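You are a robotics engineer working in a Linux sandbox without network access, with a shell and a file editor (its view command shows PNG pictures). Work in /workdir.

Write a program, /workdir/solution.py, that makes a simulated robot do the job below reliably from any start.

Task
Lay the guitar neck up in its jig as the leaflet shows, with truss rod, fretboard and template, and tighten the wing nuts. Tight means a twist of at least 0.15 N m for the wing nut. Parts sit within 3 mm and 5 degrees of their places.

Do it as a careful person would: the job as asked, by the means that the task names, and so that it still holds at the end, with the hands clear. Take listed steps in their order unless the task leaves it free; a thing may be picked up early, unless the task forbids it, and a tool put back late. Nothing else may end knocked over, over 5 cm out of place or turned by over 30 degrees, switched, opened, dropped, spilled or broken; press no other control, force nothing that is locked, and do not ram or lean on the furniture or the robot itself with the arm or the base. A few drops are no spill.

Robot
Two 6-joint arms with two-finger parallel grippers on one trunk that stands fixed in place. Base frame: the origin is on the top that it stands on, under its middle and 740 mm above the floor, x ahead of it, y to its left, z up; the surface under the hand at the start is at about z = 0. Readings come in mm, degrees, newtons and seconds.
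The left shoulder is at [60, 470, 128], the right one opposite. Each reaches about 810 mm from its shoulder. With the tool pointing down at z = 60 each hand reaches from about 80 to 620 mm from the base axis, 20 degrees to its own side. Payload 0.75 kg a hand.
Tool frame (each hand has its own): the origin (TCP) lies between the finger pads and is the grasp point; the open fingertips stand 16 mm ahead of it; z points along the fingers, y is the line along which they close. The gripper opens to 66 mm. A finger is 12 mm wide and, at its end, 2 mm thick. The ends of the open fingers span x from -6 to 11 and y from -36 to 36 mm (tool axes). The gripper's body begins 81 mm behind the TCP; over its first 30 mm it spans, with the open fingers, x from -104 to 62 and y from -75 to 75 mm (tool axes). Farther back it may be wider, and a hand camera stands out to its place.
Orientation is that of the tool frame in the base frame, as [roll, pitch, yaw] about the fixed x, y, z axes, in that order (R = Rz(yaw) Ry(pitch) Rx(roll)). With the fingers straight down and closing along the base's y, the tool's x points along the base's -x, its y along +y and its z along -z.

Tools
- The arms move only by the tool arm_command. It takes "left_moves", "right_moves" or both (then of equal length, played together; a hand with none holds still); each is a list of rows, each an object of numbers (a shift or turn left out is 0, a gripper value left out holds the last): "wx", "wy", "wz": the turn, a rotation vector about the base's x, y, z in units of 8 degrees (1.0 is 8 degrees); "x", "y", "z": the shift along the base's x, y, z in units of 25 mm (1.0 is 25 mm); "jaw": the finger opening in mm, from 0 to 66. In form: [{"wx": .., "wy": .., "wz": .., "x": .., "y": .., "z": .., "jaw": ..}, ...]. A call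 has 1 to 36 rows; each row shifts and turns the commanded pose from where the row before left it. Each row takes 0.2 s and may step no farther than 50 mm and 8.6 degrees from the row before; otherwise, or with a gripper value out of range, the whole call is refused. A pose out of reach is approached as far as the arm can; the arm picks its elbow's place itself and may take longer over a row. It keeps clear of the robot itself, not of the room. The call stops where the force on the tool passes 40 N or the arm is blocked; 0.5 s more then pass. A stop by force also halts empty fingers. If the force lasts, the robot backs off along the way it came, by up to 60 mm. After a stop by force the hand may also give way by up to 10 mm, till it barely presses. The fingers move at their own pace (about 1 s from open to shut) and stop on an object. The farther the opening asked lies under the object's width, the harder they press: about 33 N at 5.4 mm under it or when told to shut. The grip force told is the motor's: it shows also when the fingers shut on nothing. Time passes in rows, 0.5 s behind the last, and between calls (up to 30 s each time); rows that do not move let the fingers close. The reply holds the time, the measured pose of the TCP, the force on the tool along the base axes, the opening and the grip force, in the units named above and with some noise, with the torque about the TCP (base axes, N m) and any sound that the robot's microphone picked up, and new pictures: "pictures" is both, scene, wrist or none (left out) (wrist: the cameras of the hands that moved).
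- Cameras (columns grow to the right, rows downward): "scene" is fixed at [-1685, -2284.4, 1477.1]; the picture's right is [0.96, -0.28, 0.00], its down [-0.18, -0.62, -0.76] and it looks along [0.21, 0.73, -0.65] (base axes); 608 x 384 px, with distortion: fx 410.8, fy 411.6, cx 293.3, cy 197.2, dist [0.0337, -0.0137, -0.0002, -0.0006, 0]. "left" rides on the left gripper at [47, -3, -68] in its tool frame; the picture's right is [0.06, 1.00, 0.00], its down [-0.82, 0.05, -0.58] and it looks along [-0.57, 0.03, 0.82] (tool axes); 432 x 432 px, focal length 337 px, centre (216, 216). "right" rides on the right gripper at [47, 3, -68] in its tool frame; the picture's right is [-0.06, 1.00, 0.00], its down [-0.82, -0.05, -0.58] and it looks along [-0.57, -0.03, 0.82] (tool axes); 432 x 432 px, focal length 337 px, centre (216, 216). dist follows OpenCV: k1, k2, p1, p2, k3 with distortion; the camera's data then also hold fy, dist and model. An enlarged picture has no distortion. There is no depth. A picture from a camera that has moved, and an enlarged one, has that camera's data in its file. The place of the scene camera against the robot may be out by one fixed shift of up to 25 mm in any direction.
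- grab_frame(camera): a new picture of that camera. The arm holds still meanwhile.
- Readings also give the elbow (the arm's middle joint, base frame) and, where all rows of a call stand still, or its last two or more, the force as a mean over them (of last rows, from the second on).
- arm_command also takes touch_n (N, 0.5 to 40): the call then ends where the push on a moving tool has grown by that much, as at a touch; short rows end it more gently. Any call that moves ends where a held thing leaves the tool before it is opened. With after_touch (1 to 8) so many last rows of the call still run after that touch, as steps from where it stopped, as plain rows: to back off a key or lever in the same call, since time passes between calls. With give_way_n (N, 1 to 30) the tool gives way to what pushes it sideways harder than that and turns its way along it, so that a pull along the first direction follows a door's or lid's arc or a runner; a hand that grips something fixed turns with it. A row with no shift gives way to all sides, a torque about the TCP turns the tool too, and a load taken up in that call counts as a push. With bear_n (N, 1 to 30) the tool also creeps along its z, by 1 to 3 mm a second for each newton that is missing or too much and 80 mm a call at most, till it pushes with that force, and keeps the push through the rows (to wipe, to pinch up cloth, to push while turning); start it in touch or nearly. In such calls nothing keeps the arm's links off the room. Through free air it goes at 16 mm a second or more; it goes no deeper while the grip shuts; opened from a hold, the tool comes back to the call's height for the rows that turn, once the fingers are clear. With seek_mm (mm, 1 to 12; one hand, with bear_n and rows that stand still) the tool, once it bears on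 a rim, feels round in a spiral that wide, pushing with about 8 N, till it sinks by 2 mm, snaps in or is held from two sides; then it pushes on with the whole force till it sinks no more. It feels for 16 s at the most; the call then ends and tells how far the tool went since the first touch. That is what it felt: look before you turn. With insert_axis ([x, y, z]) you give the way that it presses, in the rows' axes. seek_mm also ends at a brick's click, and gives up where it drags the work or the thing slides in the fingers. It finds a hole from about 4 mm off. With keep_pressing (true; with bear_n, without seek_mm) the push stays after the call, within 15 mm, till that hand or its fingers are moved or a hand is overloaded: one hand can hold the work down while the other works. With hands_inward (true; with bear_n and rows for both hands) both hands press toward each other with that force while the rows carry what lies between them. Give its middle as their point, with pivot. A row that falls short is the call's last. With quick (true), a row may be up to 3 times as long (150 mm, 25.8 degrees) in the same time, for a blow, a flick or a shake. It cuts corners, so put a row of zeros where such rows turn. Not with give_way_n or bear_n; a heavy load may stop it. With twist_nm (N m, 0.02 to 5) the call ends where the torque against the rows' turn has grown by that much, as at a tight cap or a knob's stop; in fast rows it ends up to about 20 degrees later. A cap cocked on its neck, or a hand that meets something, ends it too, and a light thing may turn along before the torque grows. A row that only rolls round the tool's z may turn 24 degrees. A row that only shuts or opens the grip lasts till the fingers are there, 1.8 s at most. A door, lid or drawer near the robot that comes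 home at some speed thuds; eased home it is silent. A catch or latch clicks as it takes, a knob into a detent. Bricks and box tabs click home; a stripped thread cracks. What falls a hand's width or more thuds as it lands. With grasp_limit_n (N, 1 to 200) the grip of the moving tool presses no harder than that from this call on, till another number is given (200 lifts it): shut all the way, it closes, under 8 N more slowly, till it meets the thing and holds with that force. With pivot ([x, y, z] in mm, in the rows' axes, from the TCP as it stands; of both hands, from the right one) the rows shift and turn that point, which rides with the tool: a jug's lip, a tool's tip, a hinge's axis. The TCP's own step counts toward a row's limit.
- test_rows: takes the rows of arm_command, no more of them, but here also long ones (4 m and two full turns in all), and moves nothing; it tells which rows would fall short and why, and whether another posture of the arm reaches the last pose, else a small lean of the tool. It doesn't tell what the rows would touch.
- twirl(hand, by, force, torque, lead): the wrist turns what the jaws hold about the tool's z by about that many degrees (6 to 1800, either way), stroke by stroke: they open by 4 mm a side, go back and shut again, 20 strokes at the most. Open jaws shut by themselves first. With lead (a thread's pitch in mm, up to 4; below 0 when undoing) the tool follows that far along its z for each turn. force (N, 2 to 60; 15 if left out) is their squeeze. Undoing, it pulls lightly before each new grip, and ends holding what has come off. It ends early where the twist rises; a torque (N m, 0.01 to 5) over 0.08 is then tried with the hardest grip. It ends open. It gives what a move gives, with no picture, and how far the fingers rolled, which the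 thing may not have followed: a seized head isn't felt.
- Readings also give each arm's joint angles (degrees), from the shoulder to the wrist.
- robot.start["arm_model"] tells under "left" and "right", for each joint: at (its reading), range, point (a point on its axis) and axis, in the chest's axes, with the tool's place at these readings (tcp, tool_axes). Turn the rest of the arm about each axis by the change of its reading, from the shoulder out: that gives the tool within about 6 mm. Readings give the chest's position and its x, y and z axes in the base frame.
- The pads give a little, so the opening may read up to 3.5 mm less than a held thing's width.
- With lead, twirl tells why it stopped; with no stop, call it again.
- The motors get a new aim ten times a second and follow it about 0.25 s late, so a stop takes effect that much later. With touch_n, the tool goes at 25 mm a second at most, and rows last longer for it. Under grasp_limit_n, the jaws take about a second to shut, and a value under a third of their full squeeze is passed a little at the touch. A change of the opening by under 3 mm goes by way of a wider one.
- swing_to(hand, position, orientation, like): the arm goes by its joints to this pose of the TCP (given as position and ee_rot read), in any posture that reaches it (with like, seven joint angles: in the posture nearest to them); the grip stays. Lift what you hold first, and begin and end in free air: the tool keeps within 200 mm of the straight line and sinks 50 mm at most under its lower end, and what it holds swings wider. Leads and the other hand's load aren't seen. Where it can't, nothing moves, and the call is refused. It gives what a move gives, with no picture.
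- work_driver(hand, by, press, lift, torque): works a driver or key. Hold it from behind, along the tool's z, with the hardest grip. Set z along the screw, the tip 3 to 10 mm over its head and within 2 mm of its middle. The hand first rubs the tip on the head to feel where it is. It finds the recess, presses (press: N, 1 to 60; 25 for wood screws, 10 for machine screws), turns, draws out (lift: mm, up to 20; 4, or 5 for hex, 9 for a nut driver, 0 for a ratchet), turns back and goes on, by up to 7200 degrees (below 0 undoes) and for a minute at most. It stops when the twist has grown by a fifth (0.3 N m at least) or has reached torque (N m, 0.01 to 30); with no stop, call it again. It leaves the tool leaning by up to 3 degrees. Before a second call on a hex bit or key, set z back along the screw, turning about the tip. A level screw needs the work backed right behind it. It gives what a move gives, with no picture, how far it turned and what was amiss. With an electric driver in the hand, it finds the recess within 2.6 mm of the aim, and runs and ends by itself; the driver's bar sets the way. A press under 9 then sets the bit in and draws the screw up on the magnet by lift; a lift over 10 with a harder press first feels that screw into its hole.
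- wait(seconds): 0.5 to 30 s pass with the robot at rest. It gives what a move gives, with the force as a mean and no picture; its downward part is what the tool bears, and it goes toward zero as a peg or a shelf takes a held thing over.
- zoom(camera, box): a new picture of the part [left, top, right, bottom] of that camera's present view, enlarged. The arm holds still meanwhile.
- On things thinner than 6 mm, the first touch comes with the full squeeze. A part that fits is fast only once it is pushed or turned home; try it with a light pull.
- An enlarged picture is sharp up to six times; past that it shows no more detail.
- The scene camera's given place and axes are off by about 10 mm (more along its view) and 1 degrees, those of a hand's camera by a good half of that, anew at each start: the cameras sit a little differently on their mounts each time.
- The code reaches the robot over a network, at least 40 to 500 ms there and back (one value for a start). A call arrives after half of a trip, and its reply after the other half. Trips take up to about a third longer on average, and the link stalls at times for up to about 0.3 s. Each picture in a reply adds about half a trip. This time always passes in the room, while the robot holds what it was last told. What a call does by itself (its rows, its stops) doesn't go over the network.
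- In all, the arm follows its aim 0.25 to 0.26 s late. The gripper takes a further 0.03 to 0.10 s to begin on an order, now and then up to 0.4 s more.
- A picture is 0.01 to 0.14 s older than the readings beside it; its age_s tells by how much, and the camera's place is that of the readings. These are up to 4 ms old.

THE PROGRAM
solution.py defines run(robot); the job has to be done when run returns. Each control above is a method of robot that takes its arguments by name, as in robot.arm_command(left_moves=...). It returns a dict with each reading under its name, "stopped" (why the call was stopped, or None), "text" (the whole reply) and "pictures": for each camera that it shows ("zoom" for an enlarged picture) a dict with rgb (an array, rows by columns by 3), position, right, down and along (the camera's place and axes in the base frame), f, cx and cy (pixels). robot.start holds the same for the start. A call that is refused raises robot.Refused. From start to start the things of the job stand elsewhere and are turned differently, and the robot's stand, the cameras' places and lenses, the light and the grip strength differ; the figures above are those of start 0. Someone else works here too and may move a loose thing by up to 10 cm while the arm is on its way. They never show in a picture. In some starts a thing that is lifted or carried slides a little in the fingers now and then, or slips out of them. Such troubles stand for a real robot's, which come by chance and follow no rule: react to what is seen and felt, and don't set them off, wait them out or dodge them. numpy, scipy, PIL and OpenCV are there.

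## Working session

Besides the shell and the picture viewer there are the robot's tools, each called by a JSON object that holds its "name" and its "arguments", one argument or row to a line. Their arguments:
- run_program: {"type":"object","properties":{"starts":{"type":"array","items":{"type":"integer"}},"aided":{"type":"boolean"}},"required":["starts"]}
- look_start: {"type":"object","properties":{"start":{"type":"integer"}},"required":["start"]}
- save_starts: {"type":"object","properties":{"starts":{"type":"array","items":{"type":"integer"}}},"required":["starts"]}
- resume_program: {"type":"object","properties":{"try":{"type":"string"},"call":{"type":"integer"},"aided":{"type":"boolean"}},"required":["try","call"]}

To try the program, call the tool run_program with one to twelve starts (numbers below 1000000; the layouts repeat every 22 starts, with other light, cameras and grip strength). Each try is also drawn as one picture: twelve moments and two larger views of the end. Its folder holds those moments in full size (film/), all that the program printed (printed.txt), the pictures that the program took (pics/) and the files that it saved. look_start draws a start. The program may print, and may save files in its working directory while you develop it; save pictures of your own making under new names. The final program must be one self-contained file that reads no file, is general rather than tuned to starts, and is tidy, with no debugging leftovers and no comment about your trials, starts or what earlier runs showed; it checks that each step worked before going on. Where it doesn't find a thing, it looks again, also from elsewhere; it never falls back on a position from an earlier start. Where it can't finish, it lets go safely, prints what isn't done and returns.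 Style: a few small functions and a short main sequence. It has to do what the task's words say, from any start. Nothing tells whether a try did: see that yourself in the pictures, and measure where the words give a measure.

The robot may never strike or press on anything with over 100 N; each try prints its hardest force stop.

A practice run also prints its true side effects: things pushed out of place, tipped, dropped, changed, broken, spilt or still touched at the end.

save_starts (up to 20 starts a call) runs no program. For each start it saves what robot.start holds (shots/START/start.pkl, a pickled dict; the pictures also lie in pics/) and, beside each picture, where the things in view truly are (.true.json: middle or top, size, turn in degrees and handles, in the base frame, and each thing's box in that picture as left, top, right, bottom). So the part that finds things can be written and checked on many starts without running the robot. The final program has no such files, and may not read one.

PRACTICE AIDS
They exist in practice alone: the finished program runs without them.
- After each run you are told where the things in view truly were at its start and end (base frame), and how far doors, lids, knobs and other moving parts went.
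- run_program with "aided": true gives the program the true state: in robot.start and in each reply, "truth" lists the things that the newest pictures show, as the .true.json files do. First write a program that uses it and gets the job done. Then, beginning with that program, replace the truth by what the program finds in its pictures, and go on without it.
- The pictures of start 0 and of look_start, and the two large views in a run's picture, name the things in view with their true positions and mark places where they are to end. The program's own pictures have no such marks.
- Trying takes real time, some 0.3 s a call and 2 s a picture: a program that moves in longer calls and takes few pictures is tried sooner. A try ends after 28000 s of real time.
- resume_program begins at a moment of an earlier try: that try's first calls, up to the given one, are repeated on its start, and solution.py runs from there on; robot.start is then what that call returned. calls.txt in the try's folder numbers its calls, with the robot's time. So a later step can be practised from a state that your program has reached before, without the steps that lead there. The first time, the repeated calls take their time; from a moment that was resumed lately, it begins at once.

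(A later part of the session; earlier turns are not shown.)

```bash
cd /workdir; cat src/e_arm.py src/g_take.py
```

```text
# ---------------------------------------------------------------- moving an arm

REACH = 600                                           # shoulder to wrist, with the elbow still a little bent
CLEAR = 150                                           # at this height a hand and its load clear all on the bench
RUN_UP = np.array([1.2, 2.2, 1.8, 1.5, -1.5, 2])      # degrees of travel that take up the friction of each joint
LAG = np.array([-.28, .25, .05, -.18, .15, -.27])     # usual degrees from aim to reading after such a run-up
BACKLASH = np.array([.55, 1.1, 1.3, .35, -.4, .5])    # how much more a joint trails when it goes the other way
FINGER_TIP, BODY = 16.5, np.array(list(product((-104, -20, 62), (-75, 0, 75), [-81])))
MAST = np.linspace([0, 0, 0], [0, 0, 400], 21)
SLIDE = spread([8, 1, 6], [1.5, 6, 1.5])              # how far a part may slide in the fingers, in the tool's axes
FREE_VIEW = 22                                        # degrees from the tool's z at which the fingers hide least


def row_between(start, end):
    twist = twist_to(end, start)
    return dict(zip(('x', 'y', 'z', 'wx', 'wy', 'wz'), np.r_[twist[:3] / 25, np.degrees(twist[3:]) / 8].tolist()))


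def gripper_corners(opening):
    """The tips and roots of the fingers and the gripper's body, in the tool's frame."""
    tips, roots = (product(xs, (-opening / 2 - thick, opening / 2 + thick), [z])
                   for xs, thick, z in (((-2.5, 6.5), 2, FINGER_TIP), ((-22, 30), 32, -41)))
    return np.array([*tips, *roots, *BODY])


class Arm:
    """An arm with its gripper and camera. It takes true poses; aim holds the joint angles told to the motors."""

    def __init__(self, robot, world, hand):
        self.robot, self.world, self.hand, self.chain = robot, world, hand, world.chains[hand]
        self.shoulder, self.aim, self.lag = self.chain.points[1], self.chain.home, LAG
        self.bench, self.hold, self.adrift = None, None, True
        self.clockwise = np.sign(self.chain.axes[5] @ self.chain.tool[:3, 2])
        tool = self.read(robot.start)
        self.camera_shift = robot.start['pictures'][hand]['position'] - (tool @ given_mount(hand))[:3, 3]

    @property
    def tool(self):
        return self.world[self.hand]

    @property
    def roll(self):
        """The wrist's turn, clockwise as seen from behind the fingers."""
        return self.world.joints[self.hand][5] * self.clockwise

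    @property
    def give(self):
        """By how many mm something holds the tool above its aim."""
        return (self.chain.forward(self.world.joints[self.hand] - self.lag)[0] - self.chain.forward(self.aim)[0])[2, 3]

    @property
    def is_up(self):
        return self.tool[2, 3] > CLEAR - 18

    @property
    def load(self):
        return next((part for part in self.world.parts() if self.world.parent[part] == self.hand), None)

    @property
    def holds(self):
        width = self.hold.width
        return max(width - 6, width / 3) < self.opening < min(width + 5, width * 1.3)

    def read(self, reply):
        tool = pose(reply[f'{self.hand}_position'], rot('xyz', reply[f'{self.hand}_ee_rot']))
        self.world.follow(self.hand, self.chain.inverse(tool, np.array(reply[f'{self.hand}_joint angles'])[JOINTS])[0])
        self.opening, self.push = reply[f'{self.hand}_width'], reply[f'{self.hand}_wrist_force'][2]
        self.stopped = reply.get('stopped') or ('out of reach' if 'out of reach' in reply.get('text', '') else None)
        return tool

    def arrive(self, reply, aim=None):
        """Takes the reply to a move. Tells whether the move got to its aim."""
        self.read(reply)
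        self.aim = aim
        if self.stopped or aim is None:
            self.aim, self.adrift = self.world.joints[self.hand] - self.lag, True
        if self.load and not self.holds:
            raise Slipped('slips from the fingers')
        return not self.stopped

    def wrist(self, T):
        return apply(T, [0, 0, -200]) - self.shoulder

    def joints_for(self, T, seed=None):
        """The aim for a pose; at the very end of its reach the tool leans a little."""
        stretch = norm(self.wrist(T))
        axis = np.cross(T[:3, 2], self.wrist(T) / stretch)
        T = moved(T, np.r_[0, 0, 0, axis / (axis @ axis + 1e-6) * max(0, stretch - REACH) / 200])
        return self.chain.inverse(T, seed)[0] - self.world.offsets(self.hand) - self.lag

    def strain(self, T, opening=66, wound=False):
        """How awkward a pose is; infinite where it is out of reach or meets the arm's base, the mast or the bench.
        A wound wrist is ready for a long clockwise turn."""
        stretch, corners = norm(self.wrist(T)), apply(T, gripper_corners(opening))
        mast = apply(inv(T), MAST)
        room = np.r_[norm(corners[:, :2] - self.shoulder[:2], axis=1) - np.where(corners[:, 2] < 108, 108, 72),
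                     norm(corners[:, :2], axis=1).min() - 60, corners[-len(BODY):, 2].min() - 6,
                     norm(mast - np.clip(mast, BODY.min(0) - [0, 0, 30], BODY.max(0)), axis=1).min() - 32]
        if stretch > REACH + 5 or room.min() < 0:
            return np.inf
        roll = (self.chain.guess(T)[5] + 180) % 360 - 180
        winding = abs(roll + 130 * self.clockwise) if wound else max(0, abs(roll) - 110)
        return np.interp(stretch, [520, 590, 605], [0, 2, 8]) + np.maximum(0, 20 - room).sum() / 2.5 + winding / 20

    def reaches(self, T, opening=66):
        q, miss = self.chain.inverse(T)
        return self.strain(T, opening) < np.inf and miss < .1 and abs(q[5]) < 163 and 15 < q[4] < 120

    def overhead(self, T):
        """The pose lifted clear of the bench, and drawn toward the shoulder if it would be out of reach."""
        T = raised(T, max(0, CLEAR - T[2, 3]))
        wrist = self.wrist(T)
        return flat(*wrist[:2] * min(0, np.sqrt((REACH - 4) ** 2 - wrist[2] ** 2) / norm(wrist[:2]) - 1), 0) @ T

    def rows_to(self, start, end, step, turn):
        """How many rows lie between two aims, at that many mm and degrees a row."""
        twist = twist_to(self.chain.forward(end)[0], self.chain.forward(start)[0])
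        return max(norm(twist[:3]) / step, np.degrees(norm(twist[3:])) / turn) + 1e-6

    def send(self, aims, jaw=None, **options):
        """Plays a row for each aim, or more where one would be too long. Tells whether all of them ran."""
        turn = 24 if options.get('quick') else 8.4
        aims = np.vstack([np.linspace(a, b, 2 + int(max(self.rows_to(a, b, 48, turn), abs(b - a)[5] / 24)))[1:]
                          for a, b in zip([self.aim, *aims], aims)])
        for batch in np.array_split(aims, -(-len(aims) // 36)):
            poses = [self.chain.forward(q)[0] for q in [self.aim, *batch]]
            rows = [row_between(*pair) for pair in zip(poses, poses[1:])]
            if jaw is not None:
                rows[0]['jaw'] = jaw
            if not self.arrive(self.robot.arm_command(**{f'{self.hand}_moves': rows}, **options), batch[-1]):
                return False
        return True

    def glide(self, path, step=45, turn=8, **options):
        """Eases along a path of aims, by at most step mm and turn degrees a row."""
        path = np.vstack([self.aim] + [np.linspace(a, b, 2 + int(abs(b - a).max() / 3))[1:]
                                       for a, b in zip([self.aim, *path], path)])
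        length = np.cumsum([0] + [self.rows_to(a, b, step, turn) for a, b in zip(path, path[1:])])
        count = np.arange(1, int(length[-1] + 1.7) + 2)
        marks = np.cumsum(np.minimum(np.minimum(count, count[::-1]), 2.5))
        marks *= length[-1] / marks[-1]
        return self.send(np.transpose([np.interp(marks, length, joint) for joint in path.T]), **options)

    def straight(self, start, end, seed):
        """Aims along the straight line between two poses, with each joint's backlash taken up."""
        twist, aims = twist_to(end, start), [seed]
        for share in np.linspace(0, 1, 2 + int(norm(twist[:3]) / 20)):
            aims.append(self.joints_for(moved(start, twist * share), aims[-1]))
        against = np.clip(.5 - 2.5 * np.gradient(aims[1:], axis=0) * np.sign(RUN_UP), 0, 1)
        return list(aims[1:] - BACKLASH * against)

    def shift(self, T, **options):
        return self.glide(self.straight(self.tool, T, self.aim), **options)

    def lift(self, height):
        return self.shift(raised(self.tool, height), step=12)

    def nudged(self, distance, way=(0, 0, -1)):
        return self.chain.inverse(pose(np.multiply(way, distance)) @ self.chain.forward(self.aim)[0], self.aim)[0]

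    def lower(self, depth, step=5):
        """Lowers the aim, wherever the tool is; what stops the tool is pressed the harder."""
        return self.glide([self.nudged(bit) for bit in np.linspace(0, depth, 2 + int(abs(depth) / 10))[1:]], step=step)

    def bear_down(self, gap):
        """Lowers the tool by about gap, till something bears it. Tells whether something does."""
        for depth in (gap + 3, 3, 3):
            if not self.lower(depth) or self.give > 2:
                return True
        return False

    def seek(self):
        """Bears down and feels round till the held part sinks in as far as it goes."""
        rows = {f'{self.hand}_moves': [{'z': 0}] * 2}
        self.arrive(self.robot.arm_command(**rows, bear_n=6, seek_mm=4, insert_axis=[0, 0, -1]))

    def swing(self, T):
        """Goes quickly to a pose in free air."""
        q = self.joints_for(T)
        aim = self.chain.forward(q)[0]
        angles = Rotation.from_matrix(aim[:3, :3]).as_euler('xyz', degrees=True)
        try:
            reply = self.robot.swing_to(hand=self.hand, position=aim[:3, 3].tolist(), orientation=angles.tolist(),
                                        like=np.insert(q, 2, 0).tolist())
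        except self.robot.Refused:
            return self.glide([q])
        self.adrift = False
        return self.arrive(reply, q)

    def rise(self):
        return self.is_up or self.shift(self.overhead(self.tool))

    def travel(self, T):
        """Up, over and down to a pose."""
        return self.rise() and self.swing(self.overhead(T)) and (T[2, 3] > CLEAR - 1 or self.shift(T))

    def settle(self, T, tolerance, radius=0, tries=4):
        """Comes to a pose by the same run-up again and again, until all within radius of the tool is that near."""
        if self.adrift:
            self.swing(self.tool)
        for attempt in range(tries):
            q = self.joints_for(T, self.aim)
            if not self.send([q - RUN_UP * share for share in (1, 1, .66, .33, 0)]):
                return False
            change = (self.world.joints[self.hand] - q - self.lag) * max(.5, 1 - .3 * attempt)
            self.lag = np.clip(self.lag + change, LAG - 1.5, LAG + 1.5)
            miss = twist_to(T, self.tool)
            if np.hypot(norm(miss[:2]), miss[5] * radius) < tolerance:
                break
        return True

    def set_jaw(self, opening):
        """A stop by force halts the fingers too; then they are told once more."""
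        return self.send([self.aim] * 2, jaw=opening) or self.send([self.aim] * 2, jaw=opening)

    def viewpoint(self, point, distance, slant=4, avoid=None):
        """A pose from which the camera sees a point, if it can at that slant, with the tool well away from avoid."""
        yaw = np.degrees(np.arctan2(*(point - self.shoulder)[1::-1]))
        ways = product(range(4, 65, 6), range(-60, 61, 30), (0, 50, 100))
        for slant, swerve, back in sorted(ways, key=lambda way: abs(way[0] - slant) + abs(way[1]) / 2 + way[2] / 3):
            turn = rot('yz', [FREE_VIEW - slant, yaw + swerve]) @ DOWN[:3, :3]
            sight, nearest = turn @ rot('y', -FREE_VIEW)[:, 2], point - turn @ given_mount(self.hand)[:3, 3]
            T = pose(nearest - sight * max(distance + back, (nearest[2] - CLEAR) / sight[2]), turn)
            if (avoid is None or norm(T[:2, 3] - avoid[:2]) > 260) and self.reaches(T):
                return T

    def park(self):
        spot = flat(270, 400 * SIDE[self.hand], 220) @ DOWN
        if norm(self.tool[:3, 3] - spot[:3, 3]) > 30:
            self.travel(spot)

    def shoot(self, point=None, radius=0):
        """A picture's data; with a radius, an enlarged picture of what lies that near the point."""
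        if not radius:
            return self.robot.grab_frame(camera=self.hand)['pictures'][self.hand]
        whole = self.robot.start['pictures'][self.hand]
        seen, size = apply(inv(self.world[self.hand, 'camera']), point), len(whole['rgb'])
        half = int(np.clip(radius * whole['f'] / seen[2], size / 12, size / 2))
        centre = np.int32(np.clip(seen[:2] / seen[2] * whole['f'] + size / 2, half, size - half))
        return self.robot.zoom(camera=self.hand, box=np.r_[centre - half, centre + half].tolist())['pictures']['zoom']

    def develop(self, data):
        axes = Rotation.from_matrix(np.transpose([data['right'], data['down'], data['along']])).as_matrix()
        tool = pose(data['position'] - self.camera_shift, axes) @ inv(given_mount(self.hand))
        joints = self.chain.inverse(tool, self.world.joints[self.hand])[0]
        return Picture(data, self.hand, joints, self.opening, self.bench)

    def look(self, point=None, radius=0):
        return self.develop(self.shoot(point, radius))

    def inspect(self, part, doubt, zoom=0, point=(0, 0, 0)):
        """Looks at a part, enlarged round a point of it, that may have moved by about doubt; if it does not match well,
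        allows for much more. Tells whether it shows."""
        world = self.world
        picture = self.look(apply(world[part], point), zoom)
        if kind_of(part) == 'nut':
            return world.see_nut(picture, part, doubt)
        world.loosen(part, doubt)
        before, share = world.snapshot(), world.see(picture)[part] or 0
        if share < SURE + .15:
            after = world.snapshot()
            world.restore(before)
            world.loosen(part, SLIDE if world.parent[part] in SIDE else 4 * doubt)
            if (world.see(picture)[part] or 0) > max(SURE, share + .2):
                return True
            world.restore(after)
        return share > GOOD
# ---------------------------------------------------------------- taking a part

LEAFLET = 210       # the hands keep from going farther than this past the jig, where the leaflet leans
# Where the fingertips go on a part, how far they may slide or be skewed, and the part's width and top there.
Hold = namedtuple('Hold', 'x y height yaw slide skew width opening top')
HOLDS = dict(
    neck=[Hold(26, 0, 3, 0, 0, 0, 51.3, 66, NECK_THICK)], rod=[Hold(0, 0, 4.5, 0, 0, 0, 5.8, 24, 9)],
    board=[Hold(0, 0, .8, 0, 0, 0, 49.5, 66, BOARD_THICK)], template=[Hold(0, 1.5, .8, 4, 0, 0, 54, 66, BOARD_THICK)],
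    bar=[Hold(0, 0, 4, 90, 16, 0, 24, 42, BAR_THICK)], pin=[Hold(0, 0, 17, 0, 0, 0, 6, 24, PIN_LENGTH)],
    nut=[Hold(0, 0, 0, 0, 0, 20, 14.2, 28, 18), Hold(0, 0, 10, 90, 0, 5, 34, 44, 18),
         Hold(13, 0, 10, 0, 0, 0, 3.5, 12, 18), Hold(-13, 0, 10, 0, 0, 0, 3.5, 12, 18)])
FALLEN_HOLDS = dict(nut=Hold(0, -2.5, 0, 90, 0, 0, 33, 46, 16), pin=Hold(0, -2.5, 0, 90, 0, 0, 6, 24, 6),
                    rod=Hold(0, 0, 1.5, 0, 20, 0, 9, 20, 12), bar=Hold(0, 0, 13, 90, 16, 0, 16, 32, 24))
Plan = namedtuple('Plan', 'arm hold grip leaning target')


def has_fallen(world, part):
    return tilt_of(rest_of(part, world[part])) > 0


def grips(world, part, upright):
    """Ways to hold a part: cost, the hold, the tool's pose against the part, and that pose leaning to reach farther.
    A rod that lies on its side on its rests may be held by its edges, so that it can be rolled upright."""
    kind, rest = kind_of(part), rest_of(part, world[part])
    holds, spins, tilts, leans, rolls = HOLDS[kind], (0, 180), range(-30, 31, 10), [0], [0]
    if has_fallen(world, part):
        holds, tilts = [] if upright else [FALLEN_HOLDS[kind]], tilts if RADIUS[kind] else range(-45, 46, 5)
        if kind == 'rod' and abs(footing(part, world[part])[2, 3] - REST_TOP) < 6:
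            rolls = (0, -35, 35)
    elif upright:
        holds, tilts = holds[:1], [0]
    elif kind == 'pin':
        spins = range(0, 360, 30)
    elif kind == 'nut':
        tilts = range(-40, 41, 10)
    if kind == 'bar' or holds is HOLDS['nut']:
        leans = (0, -6, 6, -12, 12)
    for rank, hold in enumerate(holds):
        slides, skews = np.unique(np.linspace(-hold.slide, hold.slide, 5)), {-hold.skew, 0, hold.skew}
        for slide, skew, spin, tilt, lean, roll in product(slides, skews, spins, tilts, leans, rolls):
            place = flat(hold.x, hold.y, hold.height + abs(tilt) / 18, hold.yaw) @ flat(slide, 0, 0, spin + skew)
            place = place @ pose([0, 0, 3], rot('x', roll))
            tool, leaning = (place @ pose([0, 0, 0], rot('xy', [angle, tilt])) @ DOWN @ flat(-1, 0, 3 - FINGER_TIP)
                             for angle in (0, lean))
            cost = 8 * min(rank, 2) + abs(slide) / 10 + abs(skew) / 5 + abs(tilt) / 5 + abs(lean) / 1.5
            yield cost, hold, inv(rest) @ tool, inv(rest) @ raised(leaning, abs(lean) / 5)


def crowding(way, tool, others, picking=True):
    """How near the open gripper comes to the edges of other parts; infinite if it cannot get there. When it picks,
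    none of them may lie between the fingers either."""
    points = apply(inv(tool), others[others[:, 2] > apply(tool, [0, 0, FINGER_TIP])[2] + 1])
    gripper = finger_shape(way.hold.opening)
    gripper.solid(BODY[:, :2], -111, -81)
    if picking:
        gripper.solid(rectangle(2, 0, 9, way.hold.opening), 0, FINGER_TIP)
    gap = min((points @ planes[:, :3].T + planes[:, 3]).max(1).min(initial=5) for planes in gripper.solids)
    return 3 * (5 - gap) if gap > 1.5 and way.arm.reaches(tool, way.hold.opening) else np.inf


def picks(world, arms, part, upright):
    """The ways to pick a part up, with their costs, cheapest first. Ways that have failed cost more."""
    ways, source, leaflet = [], world[part], world['jig'][0, 3] + LEAFLET
    for arm, (cost, hold, grip, leaning) in product(arms, grips(world, part, upright)):
        tool = source @ leaning
        cost += max(arm.strain(raised(tool, height), hold.opening) for height in (0, 45))
        cost += max(0, (apply(tool, BODY) @ [1, 0, -.36]).max() - leaflet) / 15
        cost += 10 * sum((abs(twist_to(tool, miss)) < spread(10, 8)).all() for miss in world.misses)
        ways.append((cost, Plan(arm, hold, grip, leaning, None)))
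    return sorted(ways, key=lambda option: option[0])


def plan(world, arms, part, targets, upright=False):
    """The easiest way for one arm to bring a part to one of the targets, or None."""
    best, least, others = None, np.inf, world.edges(part)
    for cost, way in picks(world, arms, part, upright):
        if cost >= least:
            break
        cost += crowding(way, world[part] @ way.leaning, others)
        for target in targets if cost < least else []:
            tool = target @ way.grip
            total = cost + way.arm.strain(raised(tool, 12 if upright else 30), wound=upright)
            total += 70 * (1 - target[2, 2] ** 2)
            if total < least and (total := total + crowding(way, tool, others, False)) < least:
                best, least = way._replace(target=target), total
    return best


def container(world, part):
    return 'block' if world.parent[part] == 'block' else part


def is_there(world, arm, part, shift, turn):
    """Looks whether a part lies about where it should, and learns just where."""
    part = container(world, part)
    return arm.inspect(part, spread([shift, shift, .1], [.05, .05, turn]), zoom=70 * (RADIUS[kind_of(part)] == 0))


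def make_sure(world, way, part, shift, turn):
    """Looks for a part that is about to be picked. If it does not show, the next try had better come another way."""
    if not is_there(world, way.arm, part, shift, turn):
        world.misses.append(world[part] @ way.leaning)
        raise Mishap('is not where it was')


def let_go(world, arm):
    """Opens the fingers and draws the hand up and away, a finger that lies under the part first back."""
    if arm.load:
        world.attach(arm.load, None)
    arm.set_jaw(max(arm.hold.opening, min(round(arm.opening), 66)))
    if abs(arm.tool[2, 1]) > .3:
        arm.shift(arm.tool @ flat(0, 0, -25), step=12)
    arm.lift(45)
    arm.shift(arm.overhead(arm.tool), jaw=66)


def close_in(world, way, part):
    """Brings the open fingers down round a part. Where they go right down to the bench, its touch tells their height,
    and a look whether the part lies between them."""
    arm, hold = way.arm, way.hold
    for _ in range(3):
        tool, floor = world[part] @ way.leaning, footing(part, world[part])[2, 3]
        if not arm.settle(raised(tool, hold.top - hold.height + 5), .8, min(RADIUS[kind_of(part)], 60)):
            return False
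        if hold.height:
            arm.lower(arm.tool[2, 3] - tool[2, 3] - .4)
            return True
        touches = arm.bear_down(arm.tool[2, 3] - tool[2, 3])
        gap = apply(arm.tool, gripper_corners(arm.opening))[:, 2].min() - floor
        if touches and gap < 6 and floor < 3:
            world.assume(arm.hand, None, raised(arm.tool, -gap - floor), spread([99, 99, .3], 99))
        if arm.give > 2.5 or arm.push > 15:
            arm.lower(1.5 * (arm.push < 15) - arm.give)
        if is_there(world, arm, part, 1, 1) and gap < 6 and abs((inv(arm.tool) @ world[part] @ way.leaning)[0, 3]) < 2:
            return True
        arm.lift(hold.top + 5)
    return False


def off_the_bases(world, arms, part):
    """The shift that takes a part out from under the arms' shoulders."""
    outline = apply(world[part], SHAPES[kind_of(part)].edges[:, :3])[:, :2]
    nearest = min((point - arm.shoulder[:2] for arm in arms for point in outline), key=norm)
    return flat(*nearest * max(0, 128 / norm(nearest) - 1), 0)


def take(world, arms, way, part):
    """Grips a part and lifts it a little."""
    arm, kind = way.arm, kind_of(part)
    if way.hold.opening < 66:
        arm.set_jaw(way.hold.opening)
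    arm.shift(raised(world[part] @ way.leaning, 40), jaw=way.hold.opening)
    make_sure(world, way, part, 1.5, 1)
    world.misses.append(world[part] @ way.leaning)
    if way.hold in HOLDS['pin'] and world[part][2, 3] < 3:
        on_bench = way._replace(hold=way.hold._replace(height=0), leaning=raised(way.leaning, -way.hold.height))
        if close_in(world, on_bench, part):
            arm.lift(PIN_LENGTH + 10)
    expect(close_in(world, way, part), 'is hard to get at')
    aside, home = off_the_bases(world, arms, part), world[part]
    world.attach(part, arm.hand)
    with suppress(Slipped):
        arm.set_jaw(0)
    if not arm.holds:
        world.attach(part, 'block' if part in PINS and part not in world.homes else None)
        raise Mishap('cannot be gripped')
    world.misses.pop()
    world.homes.setdefault(part, []).append(aside @ home)
    shift, turn = dict(template=(1, 8), nut=(.4, 8)).get(kind, (.4, .4))
    world.loosen(part, spread([2 if kind == 'template' else .5, 4, .5], [8, 1.5, 4]))
    world.assume(part, arm.hand, inv(way.grip), spread([99, shift, 99], [.8, 99, turn]))
    if aside[:2, 3].any():
        arm.shift(raised(aside @ arm.tool, 12), step=12)
    arm.lift(45)


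def fetch(world, arms, part, targets, upright=False):
    """Picks a part up so that it can be brought to one of the targets. Gives the plan, or None if there is none."""
    for _ in range(4):
        way, planned = plan(world, arms, part, targets, upright), world[part]
        if way is None:
            return None
        clear_the_way(arms, way.arm)
        way.arm.hold, tool = way.hold, planned @ way.leaning
        way.arm.travel(way.arm.overhead(tool @ flat(0, 0, (CLEAR - tool[2, 3]) / tool[2, 2])))
        make_sure(world, way, part, 3, 2)
        has_room = crowding(way, world[part] @ way.leaning, world.edges(part)) < np.inf
        if has_room and (abs(twist_to(world[part], planned)) < spread(12, 12)).all():
            break
    take(world, arms, way, part)
    return way
```

```bash
cd /workdir; cat src/a_geometry.py src/b_shapes.py
```

```text
"""Lays a guitar neck up in its jig.

The hand cameras match edge models of the parts. One Kalman filter holds the places of the parts, on the bench
or in a hand, together with the errors of the arms' readings and of the cameras' mounts. Lengths are in mm.
"""
import copy
from collections import namedtuple
from contextlib import suppress
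from itertools import product

import cv2
import numpy as np
from scipy.linalg import block_diag, eigvalsh
from scipy.spatial import ConvexHull
from scipy.spatial.transform import Rotation

inv, norm = np.linalg.inv, np.linalg.norm
SIDE = {'left': 1, 'right': -1}
OTHER = {'left': 'right', 'right': 'left'}


class Trouble(Exception):
    """A step cannot be finished."""


class Mishap(Exception):
    """A part is not where or how it should be; the step is worth another try."""


class Slipped(Mishap):
    """A part is no longer in the fingers as it was taken."""


def expect(condition, complaint):
    if not condition:
        raise Mishap(complaint)


# ---------------------------------------------------------------- poses and kinematics

def rot(axes, degrees):
    return Rotation.from_euler(axes, degrees, degrees=True).as_matrix()


def pose(position, turn=np.eye(3)):
    T = np.eye(4)
    T[:3, :3], T[:3, 3] = turn, position
    return T


def flat(x, y, z, yaw=0):
    return pose([x, y, z], rot('z', yaw))


def raised(T, height):
    return flat(0, 0, height) @ T


def yaw_of(T):
    return np.degrees(np.arctan2(T[1, 0], T[0, 0]))


def tilt_of(T):
    return np.degrees(np.arccos(np.clip(T[2, 2], -1, 1)))


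def apply(T, points):
    return np.asarray(points, float) @ T[:3, :3].T + T[:3, 3]


def moved(T, twist):
    """T shifted by twist[:3] and turned about its own origin by the rotation vector twist[3:]."""
    return pose(T[:3, 3] + twist[:3], cv2.Rodrigues(np.array(twist[3:6], float))[0] @ T[:3, :3])


def twist_to(T, start):
    return np.r_[T[:3, 3] - start[:3, 3], Rotation.from_matrix(T[:3, :3] @ start[:3, :3].T).as_rotvec()]


def lever(A, B):
    """Turns a twist about the origin of A into the same twist about the origin of B."""
    L = np.eye(6)
    L[:3, 3:] = np.cross(np.eye(3), B[:3, 3] - A[:3, 3]).T
    return L


def spread(shift, turn):
    """Standard deviations of a twist, from mm and degrees."""
    return np.r_[np.broadcast_to(shift, 3), np.radians(np.broadcast_to(turn, 3))]


DOWN = pose([0, 0, 0], np.diag([-1., 1, -1]))
JOINTS = [0, 1, 3, 4, 5, 6]


class Chain:
    """Kinematics of one arm, in degrees."""

    def __init__(self, start, hand):
        model, chest = start['arm_model'][hand], np.array(start['chest position'])
        self.home, self.limits, self.points, axes = (np.array(model[key], float)[JOINTS]
                                                     for key in ('at', 'range', 'point', 'axis'))
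        self.points += chest
        self.axes = axes / norm(axes, axis=1, keepdims=True)
        self.tool = pose(model['tcp'] + chest, Rotation.from_matrix(np.transpose(model['tool_axes'])).as_matrix())

    def forward(self, q):
        """The tool's pose and its twist per degree of each joint."""
        T, axes, points = np.eye(4), [], []
        for axis, point, angle in zip(self.axes, self.points, np.radians(q - self.home)):
            axes.append(T[:3, :3] @ axis)
            points.append(apply(T, point))
            R = cv2.Rodrigues(axis * angle)[0]
            T = T @ pose(point - R @ point, R)
        T = T @ self.tool
        return T, np.radians(np.hstack([np.cross(axes, T[:3, 3] - points), axes]).T)

    def guess(self, T):
        q = np.r_[self.home[0], 15, 90, 0, 75, 0]
        now, then = (X[:3, 3] - 200 * X[:3, 2] - self.points[0] for X in (self.tool, T))
        q[0] += np.degrees(np.arctan2(np.cross(now, then) @ self.axes[0], now[:2] @ then[:2]))
        F, J = self.forward(q)
        q[5] = yaw_of(inv(F) @ T) * np.sign(J[3:, 5] @ F[:3, 2])
        return q

    def inverse(self, T, seed=None):
        """Joint angles for a pose, and by how many mm they miss it."""
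        q = self.guess(T) if seed is None else np.array(seed, float)
        weights = np.r_[1, 1, 1, 200, 200, 200]
        for _ in range(30):
            F, J = self.forward(q)
            miss, J = twist_to(T, F) * weights, J * weights[:, None]
            if norm(miss) < .01:
                break
            step = np.linalg.solve(J.T @ J + .01 * np.eye(6), J.T @ miss)
            q += step * min(1, 20 / abs(step).max())
            q[:5] = np.clip(q[:5], *self.limits[:5].T)
        if seed is None:
            q[5] = (q[5] + 180) % 360 - 180
        return q, norm(miss)


# ---------------------------------------------------------------- what the parts look like

# Mean and spread of log(red / green), log(blue / green) and log brightness, all against the bench.
COLOURS = dict(
    bench=([0, 0, 0], [.04, .04, .25]), wood=([.2, -.2, 0], [.035, .045, .25]),
    pine=([.255, -.31, -.05], [.035, .055, .25]), maple=([.13, -.13, .33], [.04, .05, .17]),
    red=([.62, -.05, -.15], [.17, .08, .3]), teal=([-.2, .06, .08], [.06, .04, .25]),
    blue=([-.2, .5, -.33], [.18, .15, .3]), brown=([.22, -.05, -.45], [.06, .05, .22]),
    white=([.04, .04, .42], [.04, .04, .17]), orange=([.44, -.65, -.1], [.07, .14, .3]),
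    brass=([.3, -.95, -.3], [.17, .45, .7]), steel=([0, .03, 0], [.08, .12, .8]),
    black=([.03, .03, -1.5], [.1, .12, .45]))
COLOUR = {name: k for k, name in enumerate(COLOURS)}
COLOUR_MEAN, COLOUR_SPREAD = np.float32(list(COLOURS.values())).transpose(1, 0, 2)
SHINE = np.array([dict(steel=1, brass=.4).get(name, 0) for name in COLOURS])     # how far any edge may be theirs
RIM, CREASE, HOLE, ROUND = range(4)


def rectangle(x, y, length, width):
    return [(x + i * length / 2, y + j * width / 2) for i, j in ((-1, -1), (1, -1), (1, 1), (-1, 1))]


def circle(x, y, radius, corners=16):
    return [(x + radius * np.cos(a), y + radius * np.sin(a)) for a in np.arange(corners) * 2 * np.pi / corners]


class Shape:
    """Edge points, coloured spots and convex solids of a part. Its origin lies in its underside."""

    def __init__(self):
        self.edges = np.zeros((0, 14))    # point, outward, tangent, way to the opposite edge, colour, kind
        self.spots = np.zeros((0, 5))     # point, colour, weight (below 0: must not have that colour)
        self.solids = []
        self.swell = 0                    # by how many mm mirroring may shift all edges inward or outward

    def line(self, a, b, outward, colour, kind=RIM, depth=(0, 0, 0)):
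        a, b = np.array(a, float), np.array(b, float)
        count = max(1, int(norm(b - a) / 1.5 - .77))
        rest = np.r_[outward, (b - a) / norm(b - a), depth, COLOUR[colour], kind]
        rows = np.c_[np.linspace(a, b, count + 2)[1:-1], np.tile(rest, (count, 1))]
        self.edges = np.vstack([self.edges, rows])

    def outline(self, corners, z, colour, kind=RIM, depth=0, skip=(), frame=np.eye(3)):
        corners = np.c_[corners, np.full(len(corners), z)] @ frame.T
        for k, (a, b) in enumerate(zip(corners, np.roll(corners, -1, 0))):
            if k not in skip:
                outward = np.cross(b - a, frame[:, 2]) / norm(b - a) * (-1 if kind == HOLE else 1)
                self.line(a, b, outward, colour, kind, frame[:, 2] * depth)

    def solid(self, corners, low, high, frame=np.eye(3)):
        self.hull(np.array([(*corner, z) for corner in corners for z in (low, high)]) @ frame.T)

    def hull(self, points):
        self.solids.append(np.unique(ConvexHull(points).equations.round(5), axis=0))

    def slab(self, corners, low, high, colour, skip=()):
        """A flat piece that is told by its upper edges."""
        self.outline(corners, high, colour, CREASE, low - high, skip)

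    def lump(self, corners, low, high, colour, skip=(), frame=np.eye(3)):
        """A piece that is told by its silhouette."""
        self.outline(corners, high, colour, RIM, low - high, skip, frame)
        self.outline(corners, low, colour, RIM, high - low, skip, frame)
        self.solid(corners, low, high, frame)

    def cylinder(self, a, b, radius, colour):
        for side in (radius, -radius):
            self.line(a, b, (0, 0, 0), colour, ROUND, (side, 0, 0))

    def paint(self, points, colour, weight=1):
        self.spots = np.vstack([self.spots, [(*point, COLOUR[colour], weight) for point in points]])

    def paint_rims(self, colour, count, inside=3, outside=6, weight=1):
        """Spots just inside and outside the upper edges of that colour."""
        rows = self.edges[(self.edges[:, 12] == COLOUR[colour]) & (self.edges[:, 13] < HOLE) & (self.edges[:, 11] <= 0)]
        rows = rows[np.linspace(0, len(rows) - 1, count).astype(int)]
        self.paint(rows[:, :3] - inside * rows[:, 3:6], colour, weight)
        self.paint(rows[:, :3] + outside * rows[:, 3:6], colour, -.7 * weight)


JIG_TOP, NECK_THICK, HEAD_THICK, BOARD_THICK, BAR_THICK, BLOCK_THICK, REST_TOP = 17.8, 21.8, 15.8, 6, 16, 18, 12
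STUD_TOP, PIN_LENGTH = 74.5, 26
STUDS = [(-205, 46), (-205, -46), (-5, 46), (-5, -46)]
PIN_HOLES = [(-302.5, 16), (82.5, -14)]
PEGS = [(165.5, 0), (243.5, 10)]
NECK_X, BOARD_X, TEMPLATE_X = 2.4, -93, 229.5
INLAYS = [(199, 222, 19, -14.9), (131.35, 151.7, 19.6, -15.6), (71.1, 89.6, 20.4, -17.2), (17.6, 34, 20.9, -17.7),
          (-30.2, -15.5, 21.4, -18.2), (-92.2, -79.9, 21.9, -18.6), (-144.4, -134, 22.4, -19.5),
          (-174.3, -165.25, 22.6, -19), (-201.1, -193, 22.9, -19.4)]
TEMPLATE = [(-86, -23), (-74, -23.7), (-40, -35.8), (24, -18.6), (78.5, -1.2), (86.2, 10.6), (72, 23), (22, 24.8),
            (-28, 30.7), (-46, 34.2), (-64, 26.2), (-86, 23.2)]
WING = [(7, 2), (12, 5), (17, 13.5), (16.5, 18), (11.5, 18), (5, 10)]
HUB = (7.1, 9.9, 3.1)


def jig_shape():
    s = Shape()
    s.slab(rectangle(0, 0, 699.8, 124.4), 0, JIG_TOP - .8, 'wood')
    s.solid(rectangle(0, 0, 699.8, 124.4), 0, JIG_TOP)
    stops = [(338.5, 0, 15.6, 40), (-335.9, 0, 19.8, 40)]
    stops += [(x, y * side, 30, width) for x, y, width in ((-290.1, 37.3, 15.5), (100, 35.4, 18.8)) for side in (1, -1)]
    for stop in stops:
        s.lump(rectangle(*stop), JIG_TOP, JIG_TOP + 8.3, 'red')
    for x, y in STUDS:
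        s.cylinder((x, y, JIG_TOP + 6), (x, y, STUD_TOP - 2), 3, 'steel')
        s.outline(circle(x, y, 2.8, 10), STUD_TOP - .6, 'steel', depth=-9)
        s.outline(circle(x, y, 7), JIG_TOP + 2, 'steel', depth=-2)
    s.paint_rims('wood', 70)
    s.paint_rims('red', 30, 5, 7, 2)
    return s


def neck_shape():
    s = Shape()
    shaft = [(-327.5, -28.9), (142.5, -24.45), (142.5, 24.45), (-327.5, 28.9)]
    head = [(142.5, -24.45), (167.4, -42), (327.5, -42), (327.5, 42), (167.4, 42), (142.5, 24.45)]
    s.slab(shaft, 0, NECK_THICK, 'maple')
    s.slab(head, 0, HEAD_THICK, 'teal', skip=[5])
    s.solid(shaft, 0, NECK_THICK)
    s.solid(head, 0, HEAD_THICK)
    slot = [(-309.2, 5.3), (-282.1, 5.3), (-282.1, 3.65), (123.5, 3.65)]
    s.outline([(x, -y) for x, y in slot] + slot[::-1], NECK_THICK, 'maple', HOLE)
    for x, y in PIN_HOLES:
        s.outline(circle(x, y, 3.33), NECK_THICK, 'maple', HOLE)
    for x, y in PEGS:
        s.cylinder((x, y, HEAD_THICK + 1), (x, y, 25), 3, 'steel')
        s.outline(circle(x, y, 3, 10), 25, 'steel', depth=-9)
    s.paint_rims('maple', 50, 5)
    s.paint_rims('teal', 30, 5)
    return s


def rod_shape():
    s = Shape()
    s.lump(rectangle(12, 0, 404, 5.6), 0, 8.6, 'blue', skip=[3])
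    s.outline(rectangle(0, 4.3, 5.6, 8.6), 214, 'blue', depth=-24, skip=[0, 2], frame=rot('xz', [90, 90]))
    s.cylinder((-213, 0, 4.5), (-191, 0, 4.5), 4.4, 'brass')
    s.outline(circle(0, 4.5, 4.4), -214, 'brass', depth=24, frame=rot('xz', [90, 90]))
    s.paint_rims('blue', 60, 2.8, 9)
    s.paint([(x, 0, 8.6) for x in (-209, -202, -195)], 'bench', -5)
    s.paint([(x, 0, 8.6) for x in (-209, -202, -195, 220, 226)], 'blue', -3)
    s.paint([(x, 0, 8.6) for x in (-220, -226, 220, 226)], 'bench', 2)
    return s


def board_shape():
    s = Shape()
    corners = [(-232.5, -27), (232.5, -22.5), (232.5, 22.5), (-232.5, 27)]
    s.slab(corners, 0, BOARD_THICK, 'brown')
    s.solid(corners, 0, BOARD_THICK)
    for x, y in PIN_HOLES:
        s.outline(circle(x - BOARD_X, y, 3.32), BOARD_THICK, 'brown', HOLE)
    for start, end, base, tip in INLAYS:
        s.outline([(start, tip), (end, base), (start, base)], BOARD_THICK, 'white')
        s.paint([(start + (end - start) / 3, y, BOARD_THICK) for y in (7, 14)], 'white', 2)
    s.paint_rims('brown', 60)
    return s


def template_shape():
    s = Shape()
    s.slab(TEMPLATE, 0, BOARD_THICK, 'white')
    s.solid(TEMPLATE, 0, BOARD_THICK)
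    for x, y in ((-64, 0), (14, 10)):
        s.outline(circle(x, y, 6.4), BOARD_THICK, 'red')
        s.paint([(*p, BOARD_THICK) for p in circle(x, y, 4.7, 4)], 'red', 2)
    s.paint_rims('white', 50)
    return s


def bar_shape():
    s = Shape()
    s.lump(rectangle(0, 0, 24, 116), 0, BAR_THICK, 'orange')
    for y in (46, -46):
        s.outline(circle(0, y, 3.83), BAR_THICK, 'orange', HOLE)
    s.paint_rims('orange', 40, 4, 12)
    return s


def block_shape():
    s = Shape()
    s.slab(rectangle(0, 0, 32, 90), 0, BLOCK_THICK, 'pine')
    s.solid(rectangle(0, 0, 32, 90), 0, BLOCK_THICK)
    s.paint_rims('pine', 40, 4, 12)
    return s


def pin_shape(shown=PIN_LENGTH):
    """A pin, or that much of its lower end."""
    s = Shape()
    s.cylinder((0, 0, 1.5), (0, 0, shown - 1.5), 3, 'brass')
    s.outline(circle(0, 0, 2.8, 24), .9, 'brass', depth=20)
    if shown == PIN_LENGTH:
        s.outline(circle(0, 0, 2.8, 24), PIN_LENGTH - .9, 'brass', depth=-20)
        s.solid(circle(0, 0, 2.8, 8), .5, PIN_LENGTH - .5)
    else:
        s.paint([(0, 0, -7), (0, 0, -10)], 'brass', -1.5)
        s.swell = .4
    s.paint([(0, 0, z) for z in range(2, shown, 2)], 'brass')
    s.paint([(*p, z) for p in circle(0, 0, 8, 6) for z in range(4, shown, 10)], 'brass', -.4)
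    return s


def nut_shape():
    s = Shape()
    radius, height, bore = HUB
    s.lump(circle(0, 0, radius), 0, height, 'steel')
    s.outline(circle(0, 0, bore), height, 'steel', HOLE)
    for yaw in (0, 180):
        s.lump(WING, -1.75, 1.75, 'steel', skip=[len(WING) - 1], frame=rot('xz', [90, yaw]))
    s.paint([(0, 0, height - 1)], 'black', 5)
    s.paint([(*p, height) for p in circle(0, 0, 5.5, 6)], 'steel', .5)
    s.paint([(x * side, 0, z) for x, z in ((10, 10), (13, 13), (14.5, 17)) for side in (1, -1)], 'steel')
    s.paint([(x, y * side, 8) for x, y in ((-14, 13), (0, 17), (14, 13)) for side in (1, -1)], 'steel', -1)
    s.paint([(26 * side, 0, 14) for side in (1, -1)], 'steel', -1)
    s.paint([(*p, 0) for p in circle(0, 0, 28, 8)], 'bench', .4)
    return s


def finger_shape(opening):
    """Both fingers in the tool's frame, with the edges that the hand's camera sees."""
    s = Shape()
    for side in (1, -1):
        ridge_tip, ridge, tip_near, tip_far, far, root = (np.array([x, (y + opening / 2) * side, z]) for x, y, z in (
            (7.4, 2.2, 17), (14.75, 17.5, -19), (6.45, 0, 17), (-2.35, 0, 17), (-19, 4.6, -29), (20, 6, -45)))
        s.line(ridge_tip, ridge, (0, 0, 1), 'black')
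        s.line(tip_far, tip_near, (0, -side, 0), 'black')
        s.line(far, tip_far, (0, -side, 0), 'black')
        s.hull([ridge_tip, 2 * ridge - ridge_tip, tip_near, tip_far, 1.4 * far - .4 * tip_far, root])
    return s


SHAPES = dict(jig=jig_shape(), neck=neck_shape(), rod=rod_shape(), board=board_shape(), template=template_shape(),
              bar=bar_shape(), block=block_shape(), pin=pin_shape(), nut=nut_shape())
HELD_PIN = pin_shape(14)        # higher up it mirrors the fingers


def kind_of(part):
    return part.split()[0]


def tipped(kind, middle, axes, angles):
    """The pose of a part that is tipped by these angles, against the spot under its point at the height middle."""
    T = pose([0, 0, 0], rot(axes, angles)) @ flat(0, 0, -middle)
    return raised(T, -apply(T, SHAPES[kind].edges[:, :3])[:, 2].min())


# How parts lie when they have fallen over, and how they may lean and still drop upright.
FALLEN = dict(nut=[tipped('nut', 10, 'zx', angles) for angles in ((18, 90), (-18, 90), (0, 120))],
              pin=[tipped('pin', 13, 'x', 90)], rod=[tipped('rod', 4.3, 'x', 90)], bar=[tipped('bar', 8, 'y', 90)])
LEANING = dict(nut=[tipped('nut', 0, 'x', angle) for angle in (10, 20, 30, 40)], pin=[],
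               rod=[tipped('rod', 0, 'x', angle) for angle in (22, 158)], bar=[tipped('bar', 0, 'y', 42)])


def rests(part):
    """The ways in which a part can lie, upright first."""
    return [np.eye(4)] + FALLEN.get(kind_of(part), [])


def rest_of(part, T):
    return min(rests(part), key=lambda rest: tilt_of(T @ inv(rest)))


def footing(part, T):
    """The frame under a part that lies at T, with its z up whichever way the part lies."""
    return T @ inv(rest_of(part, T))
```

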